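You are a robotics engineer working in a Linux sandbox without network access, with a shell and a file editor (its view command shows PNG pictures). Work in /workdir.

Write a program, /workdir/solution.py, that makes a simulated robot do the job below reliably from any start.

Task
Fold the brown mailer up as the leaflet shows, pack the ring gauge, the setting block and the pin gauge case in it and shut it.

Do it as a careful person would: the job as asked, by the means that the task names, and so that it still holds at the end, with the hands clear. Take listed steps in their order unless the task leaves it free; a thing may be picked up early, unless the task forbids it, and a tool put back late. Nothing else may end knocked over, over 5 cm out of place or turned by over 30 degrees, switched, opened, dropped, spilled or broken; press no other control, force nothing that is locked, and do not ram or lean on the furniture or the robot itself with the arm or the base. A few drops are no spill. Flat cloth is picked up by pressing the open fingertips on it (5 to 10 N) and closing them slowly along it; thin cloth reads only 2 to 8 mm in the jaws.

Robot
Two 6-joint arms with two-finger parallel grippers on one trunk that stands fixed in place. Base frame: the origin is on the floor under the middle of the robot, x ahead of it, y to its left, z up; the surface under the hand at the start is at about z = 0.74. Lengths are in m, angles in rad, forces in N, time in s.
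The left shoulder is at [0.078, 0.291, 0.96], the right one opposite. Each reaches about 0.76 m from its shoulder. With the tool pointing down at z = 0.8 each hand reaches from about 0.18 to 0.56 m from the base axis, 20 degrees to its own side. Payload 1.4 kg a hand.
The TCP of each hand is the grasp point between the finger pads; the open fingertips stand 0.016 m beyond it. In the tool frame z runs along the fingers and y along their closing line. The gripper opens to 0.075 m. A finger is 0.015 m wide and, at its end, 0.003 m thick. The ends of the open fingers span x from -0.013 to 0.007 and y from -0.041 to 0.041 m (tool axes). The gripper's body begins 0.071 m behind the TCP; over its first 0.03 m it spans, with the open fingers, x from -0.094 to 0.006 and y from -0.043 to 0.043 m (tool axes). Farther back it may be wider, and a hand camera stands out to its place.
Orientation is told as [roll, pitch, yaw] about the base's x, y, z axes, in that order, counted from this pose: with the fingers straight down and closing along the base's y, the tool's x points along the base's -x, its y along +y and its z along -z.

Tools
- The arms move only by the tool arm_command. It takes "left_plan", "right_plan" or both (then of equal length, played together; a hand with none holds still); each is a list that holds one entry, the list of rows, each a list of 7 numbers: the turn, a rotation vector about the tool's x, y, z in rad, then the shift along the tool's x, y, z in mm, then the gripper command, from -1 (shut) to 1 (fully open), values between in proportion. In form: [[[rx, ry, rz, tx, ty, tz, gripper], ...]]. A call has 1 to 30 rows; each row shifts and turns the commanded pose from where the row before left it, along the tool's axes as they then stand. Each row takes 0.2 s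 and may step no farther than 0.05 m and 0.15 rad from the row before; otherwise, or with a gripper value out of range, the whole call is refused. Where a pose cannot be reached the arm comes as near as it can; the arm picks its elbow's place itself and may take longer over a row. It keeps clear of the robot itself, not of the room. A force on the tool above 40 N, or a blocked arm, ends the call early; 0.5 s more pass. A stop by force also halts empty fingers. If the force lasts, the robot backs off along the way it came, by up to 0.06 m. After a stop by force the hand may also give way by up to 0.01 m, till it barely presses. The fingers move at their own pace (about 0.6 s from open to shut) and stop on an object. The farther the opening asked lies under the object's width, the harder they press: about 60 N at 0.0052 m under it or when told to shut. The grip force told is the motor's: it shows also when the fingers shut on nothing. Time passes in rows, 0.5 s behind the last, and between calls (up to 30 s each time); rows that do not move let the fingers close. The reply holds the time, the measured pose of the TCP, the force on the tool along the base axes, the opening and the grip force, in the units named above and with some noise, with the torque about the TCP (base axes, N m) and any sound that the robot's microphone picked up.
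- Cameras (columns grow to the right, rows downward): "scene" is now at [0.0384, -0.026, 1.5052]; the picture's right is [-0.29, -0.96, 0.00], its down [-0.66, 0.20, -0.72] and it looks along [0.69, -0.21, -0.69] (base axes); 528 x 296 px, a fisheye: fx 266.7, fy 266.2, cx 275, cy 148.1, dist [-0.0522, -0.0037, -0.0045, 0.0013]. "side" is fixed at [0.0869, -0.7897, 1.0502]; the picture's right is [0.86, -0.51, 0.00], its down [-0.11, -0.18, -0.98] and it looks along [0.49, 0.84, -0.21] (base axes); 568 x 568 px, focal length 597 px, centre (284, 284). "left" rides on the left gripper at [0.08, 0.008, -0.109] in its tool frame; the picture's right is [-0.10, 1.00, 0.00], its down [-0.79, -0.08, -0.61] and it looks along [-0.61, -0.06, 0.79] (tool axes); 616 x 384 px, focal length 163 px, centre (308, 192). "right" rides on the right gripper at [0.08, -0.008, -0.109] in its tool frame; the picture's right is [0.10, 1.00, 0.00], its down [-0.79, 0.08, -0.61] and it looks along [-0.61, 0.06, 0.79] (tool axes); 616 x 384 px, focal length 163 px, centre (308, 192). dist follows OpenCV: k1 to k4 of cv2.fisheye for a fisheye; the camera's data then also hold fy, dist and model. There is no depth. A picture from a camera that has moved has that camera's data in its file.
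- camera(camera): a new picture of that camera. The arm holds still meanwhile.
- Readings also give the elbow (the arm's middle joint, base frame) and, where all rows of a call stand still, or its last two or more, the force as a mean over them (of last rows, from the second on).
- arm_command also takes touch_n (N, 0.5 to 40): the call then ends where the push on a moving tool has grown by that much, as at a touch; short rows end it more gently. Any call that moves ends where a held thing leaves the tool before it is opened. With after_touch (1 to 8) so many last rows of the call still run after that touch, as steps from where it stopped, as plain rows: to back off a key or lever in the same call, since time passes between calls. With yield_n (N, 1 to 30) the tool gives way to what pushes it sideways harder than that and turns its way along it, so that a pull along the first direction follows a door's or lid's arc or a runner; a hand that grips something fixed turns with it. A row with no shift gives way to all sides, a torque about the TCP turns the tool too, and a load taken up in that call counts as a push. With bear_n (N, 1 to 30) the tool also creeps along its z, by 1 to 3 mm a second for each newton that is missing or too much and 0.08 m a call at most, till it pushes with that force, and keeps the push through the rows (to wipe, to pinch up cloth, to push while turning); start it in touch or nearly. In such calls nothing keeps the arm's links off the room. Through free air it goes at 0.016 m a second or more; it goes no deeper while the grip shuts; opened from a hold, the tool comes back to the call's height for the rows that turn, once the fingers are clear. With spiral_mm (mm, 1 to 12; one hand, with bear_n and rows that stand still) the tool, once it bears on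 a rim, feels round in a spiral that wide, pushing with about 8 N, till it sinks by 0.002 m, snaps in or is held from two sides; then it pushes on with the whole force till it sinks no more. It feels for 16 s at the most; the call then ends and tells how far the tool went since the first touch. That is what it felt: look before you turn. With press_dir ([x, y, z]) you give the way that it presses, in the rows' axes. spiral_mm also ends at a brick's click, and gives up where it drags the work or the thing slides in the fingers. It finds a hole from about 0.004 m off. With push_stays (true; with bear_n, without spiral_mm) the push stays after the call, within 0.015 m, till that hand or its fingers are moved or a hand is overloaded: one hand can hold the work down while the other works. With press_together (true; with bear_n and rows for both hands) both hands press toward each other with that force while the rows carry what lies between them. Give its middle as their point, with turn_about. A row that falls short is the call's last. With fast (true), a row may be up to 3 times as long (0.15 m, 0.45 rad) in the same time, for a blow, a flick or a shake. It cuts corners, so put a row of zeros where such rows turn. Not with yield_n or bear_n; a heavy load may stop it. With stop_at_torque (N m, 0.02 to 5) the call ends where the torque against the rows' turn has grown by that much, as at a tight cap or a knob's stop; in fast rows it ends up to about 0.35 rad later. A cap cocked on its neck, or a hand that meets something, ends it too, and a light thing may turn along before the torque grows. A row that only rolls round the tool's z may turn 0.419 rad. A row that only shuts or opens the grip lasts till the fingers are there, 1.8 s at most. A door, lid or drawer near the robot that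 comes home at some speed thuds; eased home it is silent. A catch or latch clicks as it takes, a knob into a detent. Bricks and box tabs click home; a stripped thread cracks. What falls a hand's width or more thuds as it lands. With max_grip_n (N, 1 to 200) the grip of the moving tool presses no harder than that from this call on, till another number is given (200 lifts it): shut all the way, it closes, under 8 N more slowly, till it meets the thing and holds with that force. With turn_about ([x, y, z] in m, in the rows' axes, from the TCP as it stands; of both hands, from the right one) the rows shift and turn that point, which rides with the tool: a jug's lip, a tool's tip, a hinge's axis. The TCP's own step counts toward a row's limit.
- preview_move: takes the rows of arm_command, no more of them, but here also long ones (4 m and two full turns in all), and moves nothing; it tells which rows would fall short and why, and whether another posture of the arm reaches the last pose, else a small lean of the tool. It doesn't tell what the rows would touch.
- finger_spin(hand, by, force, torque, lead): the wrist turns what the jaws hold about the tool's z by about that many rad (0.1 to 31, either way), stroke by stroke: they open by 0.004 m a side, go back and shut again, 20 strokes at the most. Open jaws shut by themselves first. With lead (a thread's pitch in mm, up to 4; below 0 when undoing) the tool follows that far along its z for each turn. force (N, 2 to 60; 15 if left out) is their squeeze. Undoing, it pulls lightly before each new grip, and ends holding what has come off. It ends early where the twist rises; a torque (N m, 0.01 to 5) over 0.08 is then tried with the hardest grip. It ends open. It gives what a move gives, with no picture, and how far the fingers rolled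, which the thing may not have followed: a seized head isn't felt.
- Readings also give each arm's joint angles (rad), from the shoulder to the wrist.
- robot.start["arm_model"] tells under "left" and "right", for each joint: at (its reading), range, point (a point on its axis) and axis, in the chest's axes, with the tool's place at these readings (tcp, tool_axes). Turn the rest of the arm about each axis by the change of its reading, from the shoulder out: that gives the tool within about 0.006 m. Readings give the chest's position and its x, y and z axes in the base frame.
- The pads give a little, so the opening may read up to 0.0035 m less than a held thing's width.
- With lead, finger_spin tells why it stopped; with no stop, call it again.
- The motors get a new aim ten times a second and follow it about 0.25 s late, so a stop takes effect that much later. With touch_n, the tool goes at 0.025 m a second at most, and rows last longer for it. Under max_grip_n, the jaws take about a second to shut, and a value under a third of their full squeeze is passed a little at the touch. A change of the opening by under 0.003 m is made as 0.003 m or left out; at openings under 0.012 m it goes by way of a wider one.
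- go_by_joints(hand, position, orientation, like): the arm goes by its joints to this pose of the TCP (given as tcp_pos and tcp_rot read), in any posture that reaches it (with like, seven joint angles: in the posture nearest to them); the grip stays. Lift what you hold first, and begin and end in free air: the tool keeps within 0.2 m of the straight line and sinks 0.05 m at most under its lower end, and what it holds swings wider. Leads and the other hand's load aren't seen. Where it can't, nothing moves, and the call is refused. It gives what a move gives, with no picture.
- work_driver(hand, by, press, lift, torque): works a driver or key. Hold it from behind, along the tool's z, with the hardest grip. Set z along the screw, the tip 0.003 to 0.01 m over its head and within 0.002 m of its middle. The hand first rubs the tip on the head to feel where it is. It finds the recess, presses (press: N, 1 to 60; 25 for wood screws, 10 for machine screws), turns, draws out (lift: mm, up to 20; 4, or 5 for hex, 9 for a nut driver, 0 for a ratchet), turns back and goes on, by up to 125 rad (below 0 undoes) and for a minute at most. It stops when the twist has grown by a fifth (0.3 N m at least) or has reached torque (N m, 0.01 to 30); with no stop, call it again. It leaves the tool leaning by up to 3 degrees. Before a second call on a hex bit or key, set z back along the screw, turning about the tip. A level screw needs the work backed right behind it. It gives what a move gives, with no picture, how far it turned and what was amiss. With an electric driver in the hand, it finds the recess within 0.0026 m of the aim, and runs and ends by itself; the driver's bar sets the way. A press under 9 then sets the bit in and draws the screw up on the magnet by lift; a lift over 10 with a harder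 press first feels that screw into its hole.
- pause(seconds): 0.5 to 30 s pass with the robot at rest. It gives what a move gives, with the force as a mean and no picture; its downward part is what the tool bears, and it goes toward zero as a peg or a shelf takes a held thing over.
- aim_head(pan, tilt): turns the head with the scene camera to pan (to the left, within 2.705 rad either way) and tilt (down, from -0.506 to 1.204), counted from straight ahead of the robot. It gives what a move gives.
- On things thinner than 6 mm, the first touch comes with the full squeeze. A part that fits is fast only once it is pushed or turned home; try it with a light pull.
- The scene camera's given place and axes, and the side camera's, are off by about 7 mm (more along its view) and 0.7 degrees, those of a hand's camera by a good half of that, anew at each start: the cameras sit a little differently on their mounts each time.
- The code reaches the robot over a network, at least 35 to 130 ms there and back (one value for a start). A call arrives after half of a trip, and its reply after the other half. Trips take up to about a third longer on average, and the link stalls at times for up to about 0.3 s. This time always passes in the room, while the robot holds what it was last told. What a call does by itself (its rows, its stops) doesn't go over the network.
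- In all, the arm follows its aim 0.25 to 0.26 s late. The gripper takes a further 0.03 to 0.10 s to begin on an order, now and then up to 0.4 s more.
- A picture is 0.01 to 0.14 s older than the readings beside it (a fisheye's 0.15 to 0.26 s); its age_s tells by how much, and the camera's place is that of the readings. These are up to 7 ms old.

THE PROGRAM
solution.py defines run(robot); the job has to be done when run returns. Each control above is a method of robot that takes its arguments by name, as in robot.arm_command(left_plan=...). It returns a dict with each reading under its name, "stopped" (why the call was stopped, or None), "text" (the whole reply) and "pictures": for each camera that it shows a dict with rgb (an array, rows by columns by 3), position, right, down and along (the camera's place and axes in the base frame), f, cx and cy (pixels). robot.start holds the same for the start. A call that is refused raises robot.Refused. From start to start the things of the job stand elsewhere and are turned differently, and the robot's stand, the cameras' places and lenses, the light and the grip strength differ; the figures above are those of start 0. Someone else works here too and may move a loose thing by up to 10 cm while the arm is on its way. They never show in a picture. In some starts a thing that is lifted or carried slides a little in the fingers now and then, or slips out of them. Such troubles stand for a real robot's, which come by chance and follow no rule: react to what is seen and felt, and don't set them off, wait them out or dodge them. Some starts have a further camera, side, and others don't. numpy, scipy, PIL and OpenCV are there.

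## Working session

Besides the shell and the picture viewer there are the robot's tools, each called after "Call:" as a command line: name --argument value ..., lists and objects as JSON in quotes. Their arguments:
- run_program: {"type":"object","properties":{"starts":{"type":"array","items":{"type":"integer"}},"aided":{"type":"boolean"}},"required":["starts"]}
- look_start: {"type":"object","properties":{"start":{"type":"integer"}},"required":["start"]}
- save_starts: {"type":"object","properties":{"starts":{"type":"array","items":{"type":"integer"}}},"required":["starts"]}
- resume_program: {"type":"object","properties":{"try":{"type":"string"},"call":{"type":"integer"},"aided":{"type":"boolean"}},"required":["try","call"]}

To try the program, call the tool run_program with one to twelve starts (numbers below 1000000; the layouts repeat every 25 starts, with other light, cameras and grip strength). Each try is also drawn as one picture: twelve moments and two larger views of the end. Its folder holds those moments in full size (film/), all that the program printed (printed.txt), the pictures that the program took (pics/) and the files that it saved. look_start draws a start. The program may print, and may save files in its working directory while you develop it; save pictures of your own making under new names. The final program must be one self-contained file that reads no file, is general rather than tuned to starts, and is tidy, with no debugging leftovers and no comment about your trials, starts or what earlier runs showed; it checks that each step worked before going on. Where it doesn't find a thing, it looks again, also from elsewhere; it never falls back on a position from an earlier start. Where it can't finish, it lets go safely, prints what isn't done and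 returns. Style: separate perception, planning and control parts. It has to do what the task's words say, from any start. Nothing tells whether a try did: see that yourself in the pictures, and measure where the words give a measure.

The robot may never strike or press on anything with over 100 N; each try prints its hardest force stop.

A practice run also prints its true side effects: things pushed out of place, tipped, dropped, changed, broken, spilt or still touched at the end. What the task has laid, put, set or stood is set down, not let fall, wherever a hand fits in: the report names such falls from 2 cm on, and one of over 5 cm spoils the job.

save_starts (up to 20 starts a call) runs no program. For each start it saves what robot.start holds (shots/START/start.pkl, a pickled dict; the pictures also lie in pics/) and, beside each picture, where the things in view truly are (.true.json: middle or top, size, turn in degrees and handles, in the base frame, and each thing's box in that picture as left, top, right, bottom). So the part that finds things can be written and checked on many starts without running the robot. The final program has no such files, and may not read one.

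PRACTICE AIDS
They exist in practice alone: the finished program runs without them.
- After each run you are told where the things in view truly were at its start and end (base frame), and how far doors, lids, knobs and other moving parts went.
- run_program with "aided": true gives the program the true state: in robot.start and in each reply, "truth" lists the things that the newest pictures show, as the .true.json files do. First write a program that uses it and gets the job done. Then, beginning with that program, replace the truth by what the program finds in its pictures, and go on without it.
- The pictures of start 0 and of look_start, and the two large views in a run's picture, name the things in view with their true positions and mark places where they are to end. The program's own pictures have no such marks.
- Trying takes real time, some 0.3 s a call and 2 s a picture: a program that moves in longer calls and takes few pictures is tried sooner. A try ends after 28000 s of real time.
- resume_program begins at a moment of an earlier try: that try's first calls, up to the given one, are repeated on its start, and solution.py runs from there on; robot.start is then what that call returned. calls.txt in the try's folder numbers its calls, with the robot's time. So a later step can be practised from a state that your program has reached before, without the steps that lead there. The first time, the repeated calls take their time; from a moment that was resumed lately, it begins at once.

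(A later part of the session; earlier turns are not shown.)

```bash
        """Passes the waypoints of one or both hands together, at most step mm a row."""
        path = self.sample([dict(zip(ways, goal)) for goal in zip(*ways.values())], step)
        holding = {hand: self.aim(hand) for hand in SIDE if hand not in ways and self.aim(hand).force.any()}
        while path:
            done = self.play(path[:CALL_ROWS], {'max_grip_n': grip} if grip else {})
            if any(not self.aim(hand).force.any() for hand in holding):
                self.play(self.sample([holding], 10)[:CALL_ROWS], {})
            path = path[done:] and self.sample(path[done:], step)

    def play(self, path, options):
        """Makes one call and tells how many of its rows are done. A stop slackens both arms."""
        plans = {hand + '_plan': [[self.arms[hand].row(point[hand]) for point in path]] for hand in path[0]}
        self.reply = self.robot.arm_command(**plans, **options)
        self.clicks += self.reply['text'].count('click')
        stopped = self.reply['stopped'] or ('out of reach' if 'out of reach' in self.reply['text'] else '')
        if not stopped:
            return len(path)
        row = re.search(r'row (\d+)', stopped)
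        done = int(row.group(1)) if row else len(path)
        for hand, arm in self.arms.items():
            arm.restart(self.reply, path[done - 1].get(hand, arm.aim).width)
        if 'left the tool' not in stopped:
            raise Trouble('a move fell short: ' + stopped)
        if self.carrying:
            raise Dropped('a gauge slipped out of the fingers')
        return done

    def follow(self, ways, step, axes=(1, 1, 1)):
        """Like move, but adds to each waypoint what the tip missed the ones before by."""
        bias = {hand: np.zeros(3) for hand in ways}
        for goal in zip(*ways.values()):
            self.move({hand: [way.shifted(*bias[hand])] for hand, way in zip(ways, goal)}, step)
            for hand, way in zip(ways, goal):
                bias[hand] += 0.8 * (way.tip - self.tip(hand)) * axes
                bias[hand] /= max(1, np.linalg.norm(bias[hand]) / 22)

    def perform(self, hand, frame, strokes):
        """Plays strokes that are told for the left hand in a frame."""
        for stroke in strokes:
            self.move({hand: [way.for_hand(hand).out_of(frame) for way in stroke.ways]}, stroke.step, stroke.grip)
            if stroke.stray and np.linalg.norm(self.tip(hand) - self.aim(hand).tip) > stroke.stray:
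                raise Trouble('the finger slipped off the card')

    def back_off(self, hand):
        """Stops pressing, opens a little and draws the fingers out the way they point."""
        arm = self.arms[hand]
        arm.contact, tcp = FINGERTIP, arm.true_tcp(self.reply)
        here = Way(tcp.point(FINGERTIP), tcp.R, min(self.width(hand) + 12, OPEN))
        self.move({hand: [here.opened(arm.aim.width), here]}, 8, 200)
        if here.tip[2] < 120:
            away = here.shifted(*(-45 * tcp.R[:, 2]))
            self.move({hand: [away, away.shifted(0, 0, max(0, 120 - away.tip[2]))]}, 12)
E
cat > src/f_job.py <<'E'


# ----------------------------------------------------------------------------------------------------------------
# The job
# ----------------------------------------------------------------------------------------------------------------

TABLE = flat_frame(0, 0, 0)
HEAD_TILT = 1.1
TRIES = 4


class Job:
    """Does the steps in their order, looks after each, and repeats one that did not work."""

    def __init__(self, robot):
        self.robot, self.calibration = robot, Calibration()
        self.hands = Hands(robot, self.calibration)
        self.box = self.bench = self.places = self.held = None
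        self.angles, self.gauges = dict(FLAT), {}

    def steps(self):
        return [('find the mailer', self.survey),
                ('clear the gauges out of the way', self.clear_table),
                ('raise the back wall', self.raise_back),
                ('raise the front wall', self.raise_front),
                ('crease the back wall', self.crease_back),
                ('fold the left ears in', lambda: self.fold_ears('left')),
                ('fold the right ears in', lambda: self.fold_ears('right')),
                ('stand the end walls upright', self.stand_end_walls),
                ('bend the lid out of the way', self.bend_lid_back),
                ('lock the left side wall', lambda: self.roll_side('left')),
                ('lock the right side wall', lambda: self.roll_side('right')),
                *((f'pack the {name}', lambda name=name: self.pack(name)) for name in GAUGES),
                ('fold the wings in', self.fold_wings),
                ('shut the lid', self.shut_lid)]

    # --- looking

    def picture(self, camera):
        reply = self.robot.camera(camera=camera)
        return self.calibration.correct(Picture(camera, reply['pictures'][camera], {**self.hands.reply, **reply}))

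    def look(self, expected=None):
        """Measures the box frame, and the folds that expected names, each with its likely angle and its range."""
        expected = expected or {}
        pictures = [self.picture(camera) for camera in ('scene', *(SIDE if expected else ()))]
        self.angles.update({name: likely for name, (likely, _, _) in expected.items()})
        self.box, self.angles = track_mailer(pictures, self.box, self.angles, {n: e[1:] for n, e in expected.items()})

    def gauge_picture(self, camera, name):
        """A picture in which the mailer and the other gauges count as hidden."""
        picture, frames = self.picture(camera), panel_frames(self.box, self.angles)
        picture.robot += [(frames[part], panel.solid) for part, panel in PANELS.items()]
        picture.robot += [(frame, GAUGES[other].margin) for other, frame in self.gauges.items() if other != name]
        return picture

    def locate(self, name):
        """Seeks a gauge all over the bench: with the head and both hands, from two postures."""
        area = self.bench.near - 40, self.bench.far + 60, self.bench.right - 60, self.bench.left - 20
        for posture in (PARK, LOOK_OUT):
            self.both(TABLE, [posture])
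            for camera in ('scene', *SIDE):
                found = find_gauge(self.gauge_picture(camera, name), name, area, 0.5)
                if found:
                    self.gauges[name] = found
                    return
        raise Trouble(f'the {name} is nowhere to be seen')

    # --- acting

    def do(self, hand, strokes):
        self.hands.perform(hand, self.box, strokes)

    def both(self, frame, ways):
        self.hands.move({hand: [way.for_hand(hand).out_of(frame) for way in ways] for hand in SIDE})

    def in_box(self, hand):
        """A hand's waypoint in the box frame, told for the left hand."""
        return self.hands.aim(hand).out_of(self.box.inverse()).for_hand(hand)

    def hold(self, hand, where):
        """Holds the mailer down with one hand, unless that hand does so already."""
        if self.held != (hand, where):
            self.let_go()
            self.held = hand, where
            clamps = {'ears': plan_ear_clamp, 'wall': plan_wall_clamp}
            self.do(hand, clamps[where]() if where in clamps else plan_hold(HOLDS[where]))

    def let_go(self):
        if self.held:
            (hand, where), self.held = self.held, None
            self.do(hand, (plan_release if where in HOLDS else plan_unclamp)(self.in_box(hand)))
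            self.look()

    def recover(self):
        """Takes both hands off the work after a move that went wrong."""
        self.held, self.hands.carrying = None, False
        for hand in SIDE:
            self.hands.back_off(hand)
        self.both(self.box, [STANDBY])

    def insist(self, action, expected, done):
        """Repeats an action until the pictures show what it is meant to do."""
        for _ in range(TRIES):
            try:
                action()
            except Trouble as trouble:
                print('Trying again:', trouble)
                self.recover()
            self.look(expected)
            if done():
                return
        raise Trouble('the folds stay at ' + ', '.join(f'{name} {self.angles[name]:.0f}' for name in expected))

    def drag_to(self, goal):
        def there():
            return (np.abs(flat_pose(self.box) - flat_pose(goal)) < [7, 12, 2.5]).all()

        def drag():
            ways = drag_ways(self.box, goal)
            free = {hand: ways[hand][0].pressing(0, 0, 0) for hand in SIDE}
            self.hands.move({hand: [free[hand].shifted(0, 0, z) for z in (90, 5)] for hand in SIDE})
            self.hands.follow({hand: ways[hand] + ways[hand][-1:] for hand in SIDE}, 6, (1, 1, 0))
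            free = {hand: self.hands.aim(hand).pressing(0, 0, 0)._replace(tip=self.hands.tip(hand)) for hand in SIDE}
            self.hands.move({hand: [free[hand].shifted(0, 0, z) for z in (0, 8, 40, 90)] for hand in SIDE}, 12)
            self.box = goal
            self.both(self.box, [STANDBY])
        if not there():
            self.let_go()
            self.insist(drag, {}, there)

    # --- getting ready

    def survey(self):
        """Finds the blank and the bench, and calibrates both arms against the blank's outline."""
        self.robot.aim_head(pan=0, tilt=HEAD_TILT)
        for posture in (PARK, LOOK_OUT):
            self.both(TABLE, [posture])
            overview = self.picture('scene')
            self.box = find_blank(overview)
            if self.box:
                break
        else:
            raise Trouble('the blank is nowhere to be seen')
        self.box = self.calibration.learn(overview, self.box)
        self.bench = find_bench(overview, self.box)
        above = flat_frame(np.clip(self.box.p[0], 345, 390), work_places(self.bench)[0].p[1], 0)
        for hand in SIDE:
            for view in CALIBRATION_WAYS:
                self.hands.perform(hand, above, [Stroke(30, [view] * 2)])
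                self.box = self.calibration.learn(self.picture(hand), self.box)
            self.hands.perform(hand, TABLE, [Stroke(30, [PARK])])
            if sum(picture.camera == hand for picture, _, _ in self.calibration.sights) < 5:
                raise Trouble(f'the {hand} camera did not make out the blank')
        self.bench = find_bench(self.picture('scene'), self.box)
        self.places = work_places(self.bench)

    def clear_table(self):
        for name in reversed(GAUGES):
            self.locate(name)
        in_the_way = folding_space(self.box, self.places)
        for name in GAUGES:
            for _ in range(TRIES):
                if not in_the_way(name, self.gauges[name].p) or not self.shift_gauge(name, in_the_way):
                    break
        self.both(self.box, [STANDBY])
        self.look()

    # --- folding the tray

    def raise_back(self):
        def lift_wing():
            self.hold('right', 'lid')
            self.do('left', plan_wing_lift(self.angles['left wing']))

        def lift_back():
            if self.angles['left wing'] < 12:
                self.insist(lift_wing, {'left wing': (24, 0, 45)}, lambda: self.angles['left wing'] >= 12)
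            self.hold('right', 'base against the back')
            self.do('left', plan_back_lift())

        def bend_back():
            self.hold('right', 'side')
            self.do('left', plan_back_crease(self.angles['back'], False))
        self.drag_to(self.places[0])
        self.insist(lift_back, {'back': (45, 0, 70), 'lid': (0, -10, 40), 'left wing': (24, 0, 45)}, lambda: self.angles['back'] > 28)
        self.insist(bend_back, {'back': (62, 30, 85), 'lid': (0, -10, 40)}, lambda: self.angles['back'] > 45)

    def raise_front(self):
        def lift():
            self.hold('right', 'base against the front')
            self.do('left', plan_front_lift(self.angles['front']))

        def crease():
            self.hold('right', 'side')
            self.do('left', plan_front_crease(self.angles['front']))
        self.drag_to(self.places[1])
        self.insist(lift, {'front': (40, 0, 70)}, lambda: self.angles['front'] > 25)
        self.insist(crease, {'front': (70, 20, 100)}, lambda: self.angles['front'] > 55)

    def crease_back(self):
        def crease():
            self.hold('right', 'side')
            self.do('left', plan_back_crease(self.angles['back'], True))
        self.drag_to(self.places[2])
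        self.insist(crease, {'back': (80, 40, 105), 'lid': (0, -10, 40)}, lambda: self.angles['back'] > 62)

    def fold_ears(self, hand):
        for end, wall in ((1, 'back'), (-1, 'front')):
            def fold():
                self.hold(OTHER[hand], 'side')
                self.do(hand, plan_ear(end))
            ear = f'{hand} {wall} ear'
            self.insist(fold, {wall: (70, 40, 100), ear: (92, 0, 130)}, lambda: self.angles[ear] > 75)

    def stand_end_walls(self):
        def stand():
            self.hold('left', 'side')
            self.do('right', plan_back_upright() + plan_front_upright())
            self.held = None
            self.do('right', plan_ear_clamp())
            self.do('left', plan_release(self.in_box('left')))
            self.held = 'right', 'ears'
        walls = {'front': (90, 55, 100), 'back': (90, 55, 100)}
        self.insist(stand, walls, lambda: min(self.angles[wall] for wall in walls) > 83)

    def bend_lid_back(self):
        def bend():
            if self.angles['left wing'] > 10:
                self.do('left', plan_lid_push(142, 125, 110))
            self.do('left', plan_lid_push(60, 140, 130))
        self.insist(bend, {'lid': (-15, -40, 20), 'left wing': (2, -25, 40)},
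                    lambda: self.angles['lid'] < -6 and self.angles['left wing'] < 14)

    def roll_side(self, hand):
        outer, ridge, inner = (f'{hand} {part}' for part in ('outer', 'ridge', 'inner'))

        def curl():
            self.do(hand, plan_curl(0))

        def roll():
            self.hands.clicks = 0
            self.do(hand, plan_roll())
            self.hands.arms[hand].contact = RIDGE_CONTACT
            self.do(hand, plan_ridge_press())
            for force in range(14, 36, 2):
                if self.hands.clicks < 2:
                    self.do(hand, [Stroke(3, [on_ridge(17, 0, force)] * 2)])
            self.do(hand, plan_ridge_release())
            self.hands.arms[hand].contact = FINGERTIP
        if hand == 'right':
            self.do('left', plan_wall_clamp())
            self.do('right', plan_unclamp(self.in_box('right')))
            self.held = 'left', 'wall'
        self.insist(curl, {ridge: (20, 0, 60), inner: (16, 0, 60)}, lambda: self.angles[ridge] + self.angles[inner] > 20)
        self.insist(roll, {outer: (90, 0, 95), ridge: (90, 0, 100), inner: (90, 0, 120)}, lambda: self.hands.clicks >= 2)

    # --- packing

    def surroundings(self):
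        return Surroundings(self.bench, self.box, self.angles, self.gauges)

    def take(self, name, leans):
        """Grips a gauge and lifts it a little. Gives the grasp, or None if the gauge cannot be reached so."""
        for _ in range(2 * TRIES):
            grasp = self.surroundings().grasp(name, leans)
            if not grasp:
                return None
            hand, at = grasp.hand, grasp.way
            self.hands.move({hand: [hover(at, 130), hover(at, 60)]})
            x, y, _ = self.gauges[name].p
            seen = find_gauge(self.gauge_picture(hand, name), name, (x - 30, x + 30, y - 30, y + 30), 0.45)
            if seen:
                self.gauges[name] = seen
                again = self.surroundings().grasp(name, leans)
                if not again or again.hand != hand or np.trace(again.way.R.T @ at.R) < 2.8:
                    self.hands.move({hand: [hover(at, 130)]})
                    continue
                grasp, at = again, again.way
                shut = GAUGES[name].width - 10
                self.hands.follow({hand: [hover(at, 30), at.shifted(0, 0, 6), at]}, 10)
                down = self.hands.aim(hand)
                self.hands.move({hand: [down.opened(shut + 10)] + [down.opened(shut)] * 3 + [down.opened(shut).shifted(0, 0, 12)]}, 5)
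                if self.hands.grips(hand, GAUGES[name].width):
                    self.hands.carrying = True
                    return grasp
                self.hands.move({hand: [down.opened(shut), down]}, 6)
            self.hands.move({hand: [hover(at, 130)]})
            self.locate(name)
        raise Trouble(f'the {name} could not be gripped')

    def set_down(self, name, hand, at, heights, gap):
        """Lowers a held gauge until it bears on what is under it, and opens the jaws by a gap."""
        at = at.opened(GAUGES[name].width - 10)
        self.hands.follow({hand: [at.shifted(0, 0, z) for z in heights]}, 10)
        down = self.hands.aim(hand).shifted(0, 0, -heights[-1])
        self.hands.move({hand: [down.pressing(0, 0, -3)]}, 3)
        self.hands.carrying = False
        free = down.opened(GAUGES[name].width + gap)._replace(tip=self.hands.tip(hand) + UP)
        self.hands.move({hand: [down, free, free]}, 3)
        self.hands.move({hand: [free.shifted(0, 0, 25), free.shifted(0, 0, 105)]}, 10)

    def shift_gauge(self, name, in_the_way):
        """Moves a gauge, low over the table, to a free place within easy reach. Tells whether it could be reached."""
        grasp = self.take(name, (-12, 0, 12, PACKING_LEAN, 36, 46))
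        if grasp:
            try:
                at = self.surroundings().parking_way(name, grasp, in_the_way)
                held = self.hands.aim(grasp.hand)
                self.hands.move({grasp.hand: [held.shifted(0, 0, 20), at.opened(held.width).shifted(0, 0, 35)]}, 15)
                self.set_down(name, grasp.hand, at, (20, 5), 24)
            except Dropped as trouble:
                print('Trying again:', trouble)
                self.hands.carrying = False
                self.hands.back_off(grasp.hand)
            self.locate(name)
        return grasp is not None

    def pack(self, name):
        self.let_go()
        for _ in range(TRIES):
            self.locate(name)
            grasp = self.take(name, (PACKING_LEAN,))
            if not grasp:
                if not self.shift_gauge(name, folding_space(self.box, [self.box] * 3)):
                    raise Trouble(f'the {name} is out of reach')
                continue
            hand, at = grasp.hand, slot_way(name, self.box)
            beside = at.shifted(*(self.box.R[:, 1] * (SIDE[hand] * 200 - SLOTS[name])))
            try:
                self.hands.move({hand: [self.hands.aim(hand).shifted(0, 0, 20), beside.shifted(0, 0, 30),
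                                        beside.shifted(0, 0, 100), at.shifted(0, 0, 100)]}, 20)
                self.set_down(name, hand, at, (85, 50, 18, 5), 6)
            except Dropped as trouble:
                print('Trying again:', trouble)
                self.hands.carrying = False
                self.hands.back_off(hand)
                continue
            seen = find_gauge(self.picture(hand), name, (at.tip[0] - 25, at.tip[0] + 25, at.tip[1] - 20, at.tip[1] + 20), 0.3, CARD)
            self.hands.move({hand: [beside.shifted(0, 0, 110).opened(60)]})
            del self.gauges[name]
            print(name, seen and self.box.local(seen.p).round())
            return
        raise Trouble(f'the {name} could not be packed')

    # --- shutting

    def fold_wing(self, hand, lid):
        """Folds a wing while the other hand, which holds the lid, pushes back."""
        self.do(hand, plan_wing_approach(lid))
        ways, holder = [way.for_hand(hand).out_of(self.box) for way in wing_fold_ways(lid)], self.hands.aim(OTHER[hand])
        self.hands.move({hand: ways, OTHER[hand]: [holder.pressing(*(holder.force - 0.6 * way.force)) for way in ways]}, 6)

    def fold_wings(self):
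        self.both(self.box, [STANDBY])
        self.look({'lid': (-12, -35, 10), 'tuck': (0, -20, 30)})
        self.lid = lid = np.clip(self.angles['lid'], -14, -6)
        self.do('right', plan_tuck_clamp(lid))
        self.fold_wing('left', lid)
        self.do('left', [Stroke(4, [bearing(wing_way(lid, 180), 14)])])
        self.do('right', plan_tuck_unclamp(lid))
        self.fold_wing('right', lid)
        self.do('right', plan_wing_release(lid))
        self.look({'lid': (lid, -25, 10), 'left wing': (175, 170, 178), 'right wing': (98, 40, 130)})

    def shut_lid(self):
        lid = self.lid
        self.do('right', plan_tuck_fold(lid))
        self.do('left', plan_wing_release(lid))
        self.look({'lid': (lid, -25, 10), 'tuck': (110, 60, 130), 'left wing': (98, 40, 130)})
        self.do('right', plan_shut(lid))
        self.look({'lid': (90, 20, 95), 'tuck': (90, 40, 120)})
        if self.angles['lid'] < 85:
            raise Trouble('the lid does not stay shut')


def run(robot):
    job = Job(robot)
    steps = job.steps()
    for number, (name, step) in enumerate(steps):
        try:
            step()
        except (Trouble, robot.Refused) as trouble:
            print(f'Could not {name}: {trouble}. Not done:', '; '.join(name for name, _ in steps[number:]))
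            job.recover()
            return
    print('The mailer is folded, packed and shut.')
E
python3 - <<'E'
s=open('/workdir/src/b_model.py').read()
i=s.index("Gauge = namedtuple"); j=s.index("HALO =")
s=s[:i]+'''Gauge = namedtuple('Gauge', 'length width solid margin')


def gauge(length, width, outline):
    solid = Solid.prism(outline, 0, GAUGE_HEIGHT)
    return Gauge(length, width, solid, Solid.around(solid.corners * [1 + 12 / length, 1 + 12 / width, 1.1]))


GAUGES = {'setting block': gauge(60, 28, rectangle(-30, 30, -14, 14)), 'ring gauge': gauge(52, 52, circle(0, 26.3, 16)),
          'pin gauge case': gauge(85, 40, rectangle(-42.5, 42.5, -20, 20))}
'''+s[j:]
open('/workdir/src/b_model.py','w').write(s)
E
wc -l src/*; python3 -c "
import pickle; L=pickle.load(open('/workdir/runs/075_start2/log.pkl','rb')); print(L[3]['reply']['text'][:900])"; grep -n "camera" /workdir/runs/075_start2/calls.txt | head -3
```

```text
  143 src/a_kin.py
  123 src/b_model.py
  215 src/c_see.py
  105 src/c_see2.py
   43 src/c_see3.py
  432 src/d_plan.py
   94 src/d_plan2.py
  145 src/e_control.py
  387 src/f_job.py
 1687 total
time: 10.4
left_tcp_pos: [0.4451, 0.2115, 0.8474]
left_tcp_rot: [-0.974, -0.112, 0.175]
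left_wrist_force: [-3.1, -0.9, -0.4]
left_ft_torque: [0.02, -0.02, 0.05]
left_width: 0.075
left_grip_force: 0.0
left_joint angles: [-0.133, 0.661, 0.0, 1.787, 0.52, 0.602, 0.073]
left_elbow: [0.2409, 0.3241, 1.1682]
right_tcp_pos: [0.2907, -0.423, 0.9556]
right_tcp_rot: [-0.006, -0.001, -0.003]
right_wrist_force: [-0.7, 1.3, -1.3]
right_ft_torque: [0.05, 0.04, -0.07]
right_width: 0.075
right_grip_force: 0.1
right_joint angles: [-0.419, 0.11, 0.0, 1.806, 1.222, 1.576, -0.415]
right_elbow: [0.105, -0.3203, 1.222]
left joints allow a turn about the tool's z of: [2.094, -2.094]
chest position: [-0.0, 0.0001, 0.9601]
chest axes: [[1.0, 0.0, 0.0], [0.0, 1.0, 0.0], [0.0, 0.0, 1.0]]
head pan, tilt: [-0.002, 1.1]
3:3 3.5 s camera
5:5 5.8 s camera
7:7 7.8 s camerabash: git: command not found
```

```bash
cd /workdir; ls -la . src dev dev/old; wc -l src/*; cat src/a_kin.py src/b_model.py
```

```text
.:
total 56
drwxr-xr-x  8 agent agent  4096 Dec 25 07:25 .
drwxr-xr-x 22 root  root   4096 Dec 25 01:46 ..
-rw-r--r--  1 agent agent    47 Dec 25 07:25 .gitignore
drwxr-xr-x  3 agent agent  4096 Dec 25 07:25 dev
drwxr-xr-x  2 agent agent  4096 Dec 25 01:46 pics
drwxr-xr-x 87 agent agent  4096 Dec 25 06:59 runs
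drwxr-xr-x 27 agent agent  4096 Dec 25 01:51 shots
-rw-r--r--  1 agent agent 19092 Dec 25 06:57 solution.py
drwxr-xr-x  2 agent agent  4096 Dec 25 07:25 src
drwxr-xr-x  3 agent agent  4096 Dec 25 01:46 start0

dev:
total 81096
drwxr-xr-x 3 agent agent     4096 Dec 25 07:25 .
drwxr-xr-x 8 agent agent     4096 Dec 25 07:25 ..
-rwxr-xr-x 1 agent agent       90 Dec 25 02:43 b.sh
-rw-r--r-- 1 agent agent   114294 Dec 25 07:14 cal075.pkl
-rw-r--r-- 1 agent agent     2383 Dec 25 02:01 calfit.py
-rw-r--r-- 1 agent agent     1049 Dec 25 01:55 cam.py
-rw-r--r-- 1 agent agent     2672 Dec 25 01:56 ctl0.py
-rw-r--r-- 1 agent agent     7191 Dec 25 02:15 ctl1.py
-rw-r--r-- 1 agent agent     3995 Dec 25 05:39 dry.py
-rw-r--r-- 1 agent agent      481 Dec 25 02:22 exp1.py
-rw-r--r-- 1 agent agent     1118 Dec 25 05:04 exp10.py
-rw-r--r-- 1 agent agent     1705 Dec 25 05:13 exp11.py
-rw-r--r-- 1 agent agent     2759 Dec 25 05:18 exp12.py
-rw-r--r-- 1 agent agent     2373 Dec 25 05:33 exp13.py
-rw-r--r-- 1 agent agent      678 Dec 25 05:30 exp14.py
-rw-r--r-- 1 agent agent      773 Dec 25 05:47 exp15.py
-rw-r--r-- 1 agent agent      885 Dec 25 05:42 exp16.py
-rw-r--r-- 1 agent agent      737 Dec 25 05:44 exp17.py
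-rw-r--r-- 1 agent agent      462 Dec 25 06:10 exp18.py
-rw-r--r-- 1 agent agent      716 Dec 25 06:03 exp19.py
-rw-r--r-- 1 agent agent     3700 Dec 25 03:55 exp2.py
-rw-r--r-- 1 agent agent     3166 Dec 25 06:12 exp20.py
-rw-r--r-- 1 agent agent      895 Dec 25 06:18 exp21.py
-rw-r--r-- 1 agent agent     2651 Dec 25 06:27 exp22.py
-rw-r--r-- 1 agent agent     6177 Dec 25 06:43 exp23.py
-rw-r--r-- 1 agent agent     4034 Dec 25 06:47 exp24.py
-rw-r--r-- 1 agent agent     3514 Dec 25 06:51 exp25.py
-rw-r--r-- 1 agent agent      682 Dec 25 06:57 exp26.py
-rw-r--r-- 1 agent agent     2560 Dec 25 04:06 exp3.py
-rw-r--r-- 1 agent agent      745 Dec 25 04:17 exp4.py
-rw-r--r-- 1 agent agent     2764 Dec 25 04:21 exp5.py
-rw-r--r-- 1 agent agent     3990 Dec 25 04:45 exp6.py
-rw-r--r-- 1 agent agent     1271 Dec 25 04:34 exp7.py
-rw-r--r-- 1 agent agent     1569 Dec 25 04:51 exp8.py
-rw-r--r-- 1 agent agent     2440 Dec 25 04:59 exp9.py
-rw-r--r-- 1 agent agent     1271 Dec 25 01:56 exp_cal.py
-rw-r--r-- 1 agent agent     2560 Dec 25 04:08 exp_ear.py
-rw-r--r-- 1 agent agent     2204 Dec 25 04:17 exp_flap.py
-rw-r--r-- 1 agent agent     3700 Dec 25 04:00 exp_walls.py
-rw-r--r-- 1 agent agent 34963486 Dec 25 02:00 fit_005_start2.pkl
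-rw-r--r-- 1 agent agent 34964222 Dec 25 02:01 fit_005_start3.pkl
-rw-r--r-- 1 agent agent     5067 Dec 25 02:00 flatfit.py
-rw-r--r-- 1 agent agent     6107 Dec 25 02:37 geo.py
-rw-r--r-- 1 agent agent     1491 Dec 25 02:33 handview.py
-rw-r--r-- 1 agent agent     4677 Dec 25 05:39 hooks.py
-rw-r--r-- 1 agent agent     1598 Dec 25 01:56 kin.py
-rwxr-xr-x 1 agent agent      619 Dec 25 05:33 l.sh
-rwxr-xr-x 1 agent agent       98 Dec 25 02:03 last.sh
-rw-r--r-- 1 agent agent     1346 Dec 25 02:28 layouts.py
-rw-r--r-- 1 agent agent     3456 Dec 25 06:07 lib2.py
-rw-r--r-- 1 agent agent      365 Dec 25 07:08 load.py
-rw-r--r-- 1 agent agent 12700928 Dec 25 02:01 mean.npy
drwxr-xr-x 2 agent agent     4096 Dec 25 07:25 old
-rw-r--r-- 1 agent agent     2401 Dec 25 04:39 opt.py
-rw-r--r-- 1 agent agent     1577 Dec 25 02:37 probe.py
-rw-r--r-- 1 agent agent     1074 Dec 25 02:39 probe_an.py
-rwxr-xr-x 1 agent agent       78 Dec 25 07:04 py.sh
-rw-r--r-- 1 agent agent     1074 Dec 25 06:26 reach.py
-rw-r--r-- 1 agent agent      860 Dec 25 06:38 s2.py
-rw-r--r-- 1 agent agent      742 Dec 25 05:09 s_.py
-rw-r--r-- 1 agent agent      990 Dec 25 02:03 sheet.py
-rw-r--r-- 1 agent agent      531 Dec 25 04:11 side.py
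-rw-r--r-- 1 agent agent      865 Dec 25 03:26 srch.py
-rw-r--r-- 1 agent agent      827 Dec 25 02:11 stiff.py
-rw-r--r-- 1 agent agent     1282 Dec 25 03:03 stiff2.py
-rw-r--r-- 1 agent agent     1336 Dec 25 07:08 t_cal.py
-rw-r--r-- 1 agent agent     2753 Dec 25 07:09 t_cal2.py
-rw-r--r-- 1 agent agent     1238 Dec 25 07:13 t_items.py
-rw-r--r-- 1 agent agent      629 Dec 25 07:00 tabmap.py

dev/old:
total 28
drwxr-xr-x 2 agent agent 4096 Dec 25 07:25 .
drwxr-xr-x 3 agent agent 4096 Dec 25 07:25 ..
-rw-r--r-- 1 agent agent 5850 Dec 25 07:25 d_control.py
-rw-r--r-- 1 agent agent 3995 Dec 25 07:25 dry.py
-rw-r--r-- 1 agent agent 4677 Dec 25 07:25 hooks.py

src:
total 108
drwxr-xr-x 2 agent agent  4096 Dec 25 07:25 .
drwxr-xr-x 8 agent agent  4096 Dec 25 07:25 ..
-rw-r--r-- 1 agent agent  4759 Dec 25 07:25 a_kin.py
-rw-r--r-- 1 agent agent  5809 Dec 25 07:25 b_model.py
-rw-r--r-- 1 agent agent 11668 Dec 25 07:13 c_see.py
-rw-r--r-- 1 agent agent  5867 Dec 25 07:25 c_see2.py
-rw-r--r-- 1 agent agent  2038 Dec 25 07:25 c_see3.py
-rw-r--r-- 1 agent agent 22512 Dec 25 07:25 d_plan.py
-rw-r--r-- 1 agent agent  5390 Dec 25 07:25 d_plan2.py
-rw-r--r-- 1 agent agent  7036 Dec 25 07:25 e_control.py
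-rw-r--r-- 1 agent agent 18135 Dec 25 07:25 f_job.py
  143 src/a_kin.py
  123 src/b_model.py
  215 src/c_see.py
  105 src/c_see2.py
   43 src/c_see3.py
  432 src/d_plan.py
   94 src/d_plan2.py
  145 src/e_control.py
  387 src/f_job.py
 1687 total
"""Folds the brown mailer, packs the three gauges into it and shuts it.

Lengths are in mm and angles in degrees unless a name says otherwise. The "table frame" is the base frame
lowered to the table top. The "box frame" lies under the middle of the mailer's base, x toward the lid.
"""
import re
from collections import namedtuple
from itertools import product

import cv2
import numpy as np
from scipy.ndimage import map_coordinates
from scipy.optimize import least_squares
from scipy.spatial import ConvexHull
from scipy.spatial.transform import Rotation

TABLE_Z = 0.74
SIDE = {'left': 1, 'right': -1}
OTHER = {'left': 'right', 'right': 'left'}


class Trouble(Exception):
    """A step did not work."""


# ----------------------------------------------------------------------------------------------------------------
# Geometry of the robot
# ----------------------------------------------------------------------------------------------------------------

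def vec(*values):
    return np.array(values, float)


def turn(axis, degrees):
    """Rotation matrix about a coordinate axis (0, 1 or 2)."""
    c, s = np.cos(np.radians(degrees)), np.sin(np.radians(degrees))
    i, j = (axis + 1) % 3, (axis + 2) % 3
    matrix = np.eye(3)
    matrix[i, i], matrix[i, j], matrix[j, i], matrix[j, j] = c, -s, s, c
    return matrix


def sin(degrees):
    return np.sin(np.radians(degrees))


def cos(degrees):
    return np.cos(np.radians(degrees))


def atan2(y, x):
    return np.degrees(np.arctan2(y, x))


def ramp(x, *table):
    """Interpolates in a table of x, value, x, value, ..."""
    return float(np.interp(x, table[0::2], table[1::2]))


def to_table(point_m):
    return (np.array(point_m, float) - [0, 0, TABLE_Z]) * 1000


class Frame(namedtuple('Frame', 'p R')):
    """A position with its axes."""

    def point(self, local):
        return np.asarray(local) @ self.R.T + self.p

    def local(self, point):
        return (np.asarray(point) - self.p) @ self.R

    def then(self, inner):
        return Frame(self.point(inner.p), self.R @ inner.R)

    def inverse(self):
        return Frame(-self.p @ self.R, self.R.T)


def flat_frame(x, y, yaw):
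    return Frame(vec(x, y, 0), turn(2, yaw))


def flat_pose(frame):
    return vec(*frame.p[:2], atan2(frame.R[1, 0], frame.R[0, 0]))


def nudge(change):
    """The frame that is shifted by the first three numbers and turned by the rotation vector of the last three."""
    return Frame(change[:3], Rotation.from_rotvec(change[3:], degrees=True).as_matrix())


TOOL_DOWN = np.diag([-1.0, 1.0, -1.0])
FINGERTIP = vec(0, 0, 16)
LINKS = SHOULDER_LINK, UPPER_ARM, FOREARM, WRIST_LINK = vec(20, 264, 252.24, 74)
FOREARM_BEND = 13.76
WRIST_TO_TCP = vec(44, 0, 166.3)
JOINT_LOW = vec(-148, -88, 2, -88, 2, -118)
JOINT_HIGH = vec(173, 118, 175, 88, 178, 118)


def shoulder(hand):
    return vec(60, 300 * SIDE[hand], 220)


def skeleton(hand, q):
    """The ends of the arm's four links, from the shoulder to the wrist."""
    slopes = vec(90, q[1], q[1] + q[2] - FOREARM_BEND, q[1] + q[2] + q[3])
    links = np.c_[sin(slopes), np.zeros(4), cos(slopes)] * LINKS[:, None]
    return shoulder(hand) + np.cumsum(links, 0) @ turn(2, SIDE[hand] * q[0])


def forward(hand, q):
    """The TCP's frame for six joint angles."""
    s = SIDE[hand]
    axes = turn(2, -s * q[0]) @ turn(1, q[1] + q[2] + q[3]) @ turn(0, -s * (q[4] - 90)) @ turn(2, -s * q[5])
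    return Frame(skeleton(hand, q)[-1] + axes @ WRIST_TO_TCP, axes)


def inverse(hand, tcp):
    """The joint angles for a TCP frame, and how far they are from the nearest limit (negative: out of reach)."""
    s, wrist = SIDE[hand], tcp.p - tcp.R @ WRIST_TO_TCP - shoulder(hand)
    swing = atan2(wrist[1], wrist[0])
    axes = turn(2, -swing) @ tcp.R
    pitch = atan2(axes[0, 2], axes[2, 2]) % 360
    out = np.hypot(wrist[0], wrist[1]) - SHOULDER_LINK - WRIST_LINK * sin(pitch)
    up = wrist[2] - WRIST_LINK * cos(pitch)
    reach = np.hypot(out, up)
    elbow = np.degrees(np.arccos(np.clip((reach ** 2 - UPPER_ARM ** 2 - FOREARM ** 2) / (2 * UPPER_ARM * FOREARM), -1, 1)))
    lift = atan2(out, up) - atan2(FOREARM * sin(elbow), UPPER_ARM + FOREARM * cos(elbow))
    bend = np.degrees(np.arcsin(np.clip(-axes[1, 2], -1, 1)))
    q = vec(-s * swing, lift, elbow + FOREARM_BEND, pitch - lift - elbow - FOREARM_BEND, 90 - s * bend,
            -s * atan2(axes[1, 0], axes[1, 1]))
    return q, min((q - JOINT_LOW).min(), (JOINT_HIGH - q).min(), (UPPER_ARM + FOREARM - reach) / 2)


def read_tcp(reply, hand):
    axes = Rotation.from_euler('xyz', reply[hand + '_tcp_rot']).as_matrix() @ TOOL_DOWN
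    return Frame(to_table(reply[hand + '_tcp_pos']), axes)


def read_joints(reply, hand):
    return inverse(hand, read_tcp(reply, hand))[0]


# ----------------------------------------------------------------------------------------------------------------
# Shapes of the mailer, the gauges and the robot, as convex solids
# ----------------------------------------------------------------------------------------------------------------

CARD = 2.8
HINGE_Z = CARD / 2
GAUGE_HEIGHT = 16


class Solid(namedtuple('Solid', 'corners planes')):
    """A convex body: its corners, and the planes n.x + d = 0 that bound it."""

    @staticmethod
    def around(corners):
        corners = np.array(corners, float)
        return Solid(corners, np.unique(ConvexHull(corners).equations.round(5), axis=0))

    @staticmethod
    def prism(outline, low, high):
        return Solid.around([(x, y, z) for x, y in outline for z in (low, high)])

    def distance(self, points):
        """How far points lie outside (near corners a little too low)."""
        return (points @ self.planes[:, :3].T + self.planes[:, 3]).max(-1)


def rectangle(x0, x1, y0, y1):
    return [(x0, y0), (x1, y0), (x1, y1), (x0, y1)]


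def circle(x, radius, corners=12):
    return [(x + radius * cos(a), radius * sin(a)) for a in np.arange(0, 360, 360 / corners)]


Panel = namedtuple('Panel', 'parent hinge axis outline solid')


def cut_blank():
    """The panels of the flat blank. Each turns about a hinge on its parent, positive toward the box's inside."""
    tuck = [(253.5, 88), (303, 88), (316, 83), (321, 70)]
    panels = {'base': (None, (0, 0), (1, 0), rectangle(-61.5, 61.5, -103.3, 103.3)),
              'front': ('base', (-61.5, 0), (0, 1), rectangle(-134.5, -61.5, -100, 100)),
              'back': ('base', (61.5, 0), (0, -1), rectangle(61.5, 134.6, -100, 100)),
              'lid': ('back', (134.6, 0), (0, -1), rectangle(134.6, 253.5, -92, 92)),
              'tuck': ('lid', (253.5, 0), (0, -1), tuck + [(x, -y) for x, y in tuck[::-1]])}
    ear = [(63.5, 100), (134.5, 100), (131.5, 136), (117, 159.5), (67, 159.5), (63.5, 156)]
    wing = [(136.5, 92), (246, 92), (223, 157.5), (189, 157.5), (165, 142), (148, 124), (140, 111), (136.5, 100)]
    for hand, s in SIDE.items():
        for name, parent, outline in (
                ('front ear', 'front', [(-x, y) for x, y in ear]), ('back ear', 'back', ear), ('wing', 'lid', wing),
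                ('outer', 'base', rectangle(-63, 63, 103.3, 176.3)),
                ('ridge', f'{hand} outer', rectangle(-60, 60, 176.3, 183.1)),
                ('inner', f'{hand} ridge', [(-59.5, 183.1), (59.5, 183.1), (55.5, 254), (-55.5, 254)])):
            panels[f'{hand} {name}'] = (parent, (0, s * outline[0][1]), (s, 0), [(x, s * y) for x, y in outline])
    return {name: Panel(parent, vec(*hinge, HINGE_Z), vec(*axis, 0), np.array(outline), Solid.prism(outline, 0, CARD))
            for name, (parent, hinge, axis, outline) in panels.items()}


PANELS = cut_blank()
FLAT = {name: 0.0 for name in PANELS if name != 'base'}


def panel_frames(box, angles):
    frames = {'base': box}
    for name in FLAT:
        panel = PANELS[name]
        fold = cv2.Rodrigues(np.radians(angles[name]) * panel.axis)[0]
        frames[name] = frames[panel.parent].then(Frame(panel.hinge - fold @ panel.hinge, fold))
    return frames


def blank_distance(points):
    """How far points on the table, in the box frame, lie outside the flat blank."""
    return np.min([panel.solid.distance(points * [1, 1, 0] + [0, 0, HINGE_Z]) for panel in PANELS.values()], 0)


def blank_outline(spacing=5):
    """Points along the cut edge of the flat blank, with their outward directions."""
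    points, normals = [], []
    for panel in PANELS.values():
        for a, b in zip(panel.outline, np.roll(panel.outline, -1, 0)):
            count = int(np.linalg.norm(b - a) / spacing)
            normal = vec(b[1] - a[1], a[0] - b[0], 0) / np.linalg.norm(b - a)
            points += [vec(*(a + (b - a) * (k + 0.5) / count), CARD) for k in range(count)]
            normals += [normal * np.sign(normal[:2] @ (a - panel.outline.mean(0)))] * count
    points, normals = np.array(points), np.array(normals)
    free = blank_distance(points + 6 * normals) > 3
    return points[free], normals[free]


OUTLINE, OUTWARD = blank_outline()

Gauge = namedtuple('Gauge', 'length width solid margin')


def gauge(length, width, outline):
    solid = Solid.prism(outline, 0, GAUGE_HEIGHT)
    return Gauge(length, width, solid, Solid.around(solid.corners * [1 + 12 / length, 1 + 12 / width, 1.1]))


GAUGES = {'setting block': gauge(60, 28, rectangle(-30, 30, -14, 14)), 'ring gauge': gauge(52, 52, circle(0, 26.3, 16)),
          'pin gauge case': gauge(85, 40, rectangle(-42.5, 42.5, -20, 20))}
HALO = Solid.prism(circle(0, 70, 8), 0, GAUGE_HEIGHT).corners

FINGER = Solid.around([(x, y, z) for x, thick, z in ((8, 4, 17), (-8, 4, 17), (8, 24, -64), (-92, 24, -64),
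                                                     (-92, 24, -52), (-36, 9, -16)) for y in (-1, thick)])
HAND_BODY = [Solid.prism(rectangle(-96, 8, -46, 46), -92, -66), Solid.prism(circle(-44, 34), -200, -88)]
HAND_CAMERA = Solid.prism(rectangle(-15, 100, -24, 24), -140, -98)
LINK_SOLIDS = [Solid.prism(circle(0, 50, 8), -45, length + 45) for length in LINKS[1:]]
BEAM = Solid.prism(rectangle(-100, 165, -420, 420), 100, 160)


def robot_solids(hand, q, width, with_camera):
    """One arm as a list of frames and solids."""
    tcp, ends = forward(hand, q), skeleton(hand, q)
    parts = [(tcp.then(Frame(vec(0, s * width / 2, 0), np.diag([1, s, 1]))), FINGER) for s in (1, -1)]
    parts += [(tcp, solid) for solid in HAND_BODY + [HAND_CAMERA] * with_camera]
    for a, b, solid in zip(ends, ends[1:], LINK_SOLIDS):
        along = b - a
        parts.append((Frame(a, turn(2, atan2(along[1], along[0])) @ turn(1, atan2(np.hypot(*along[:2]), along[2]))), solid))
    return parts
```

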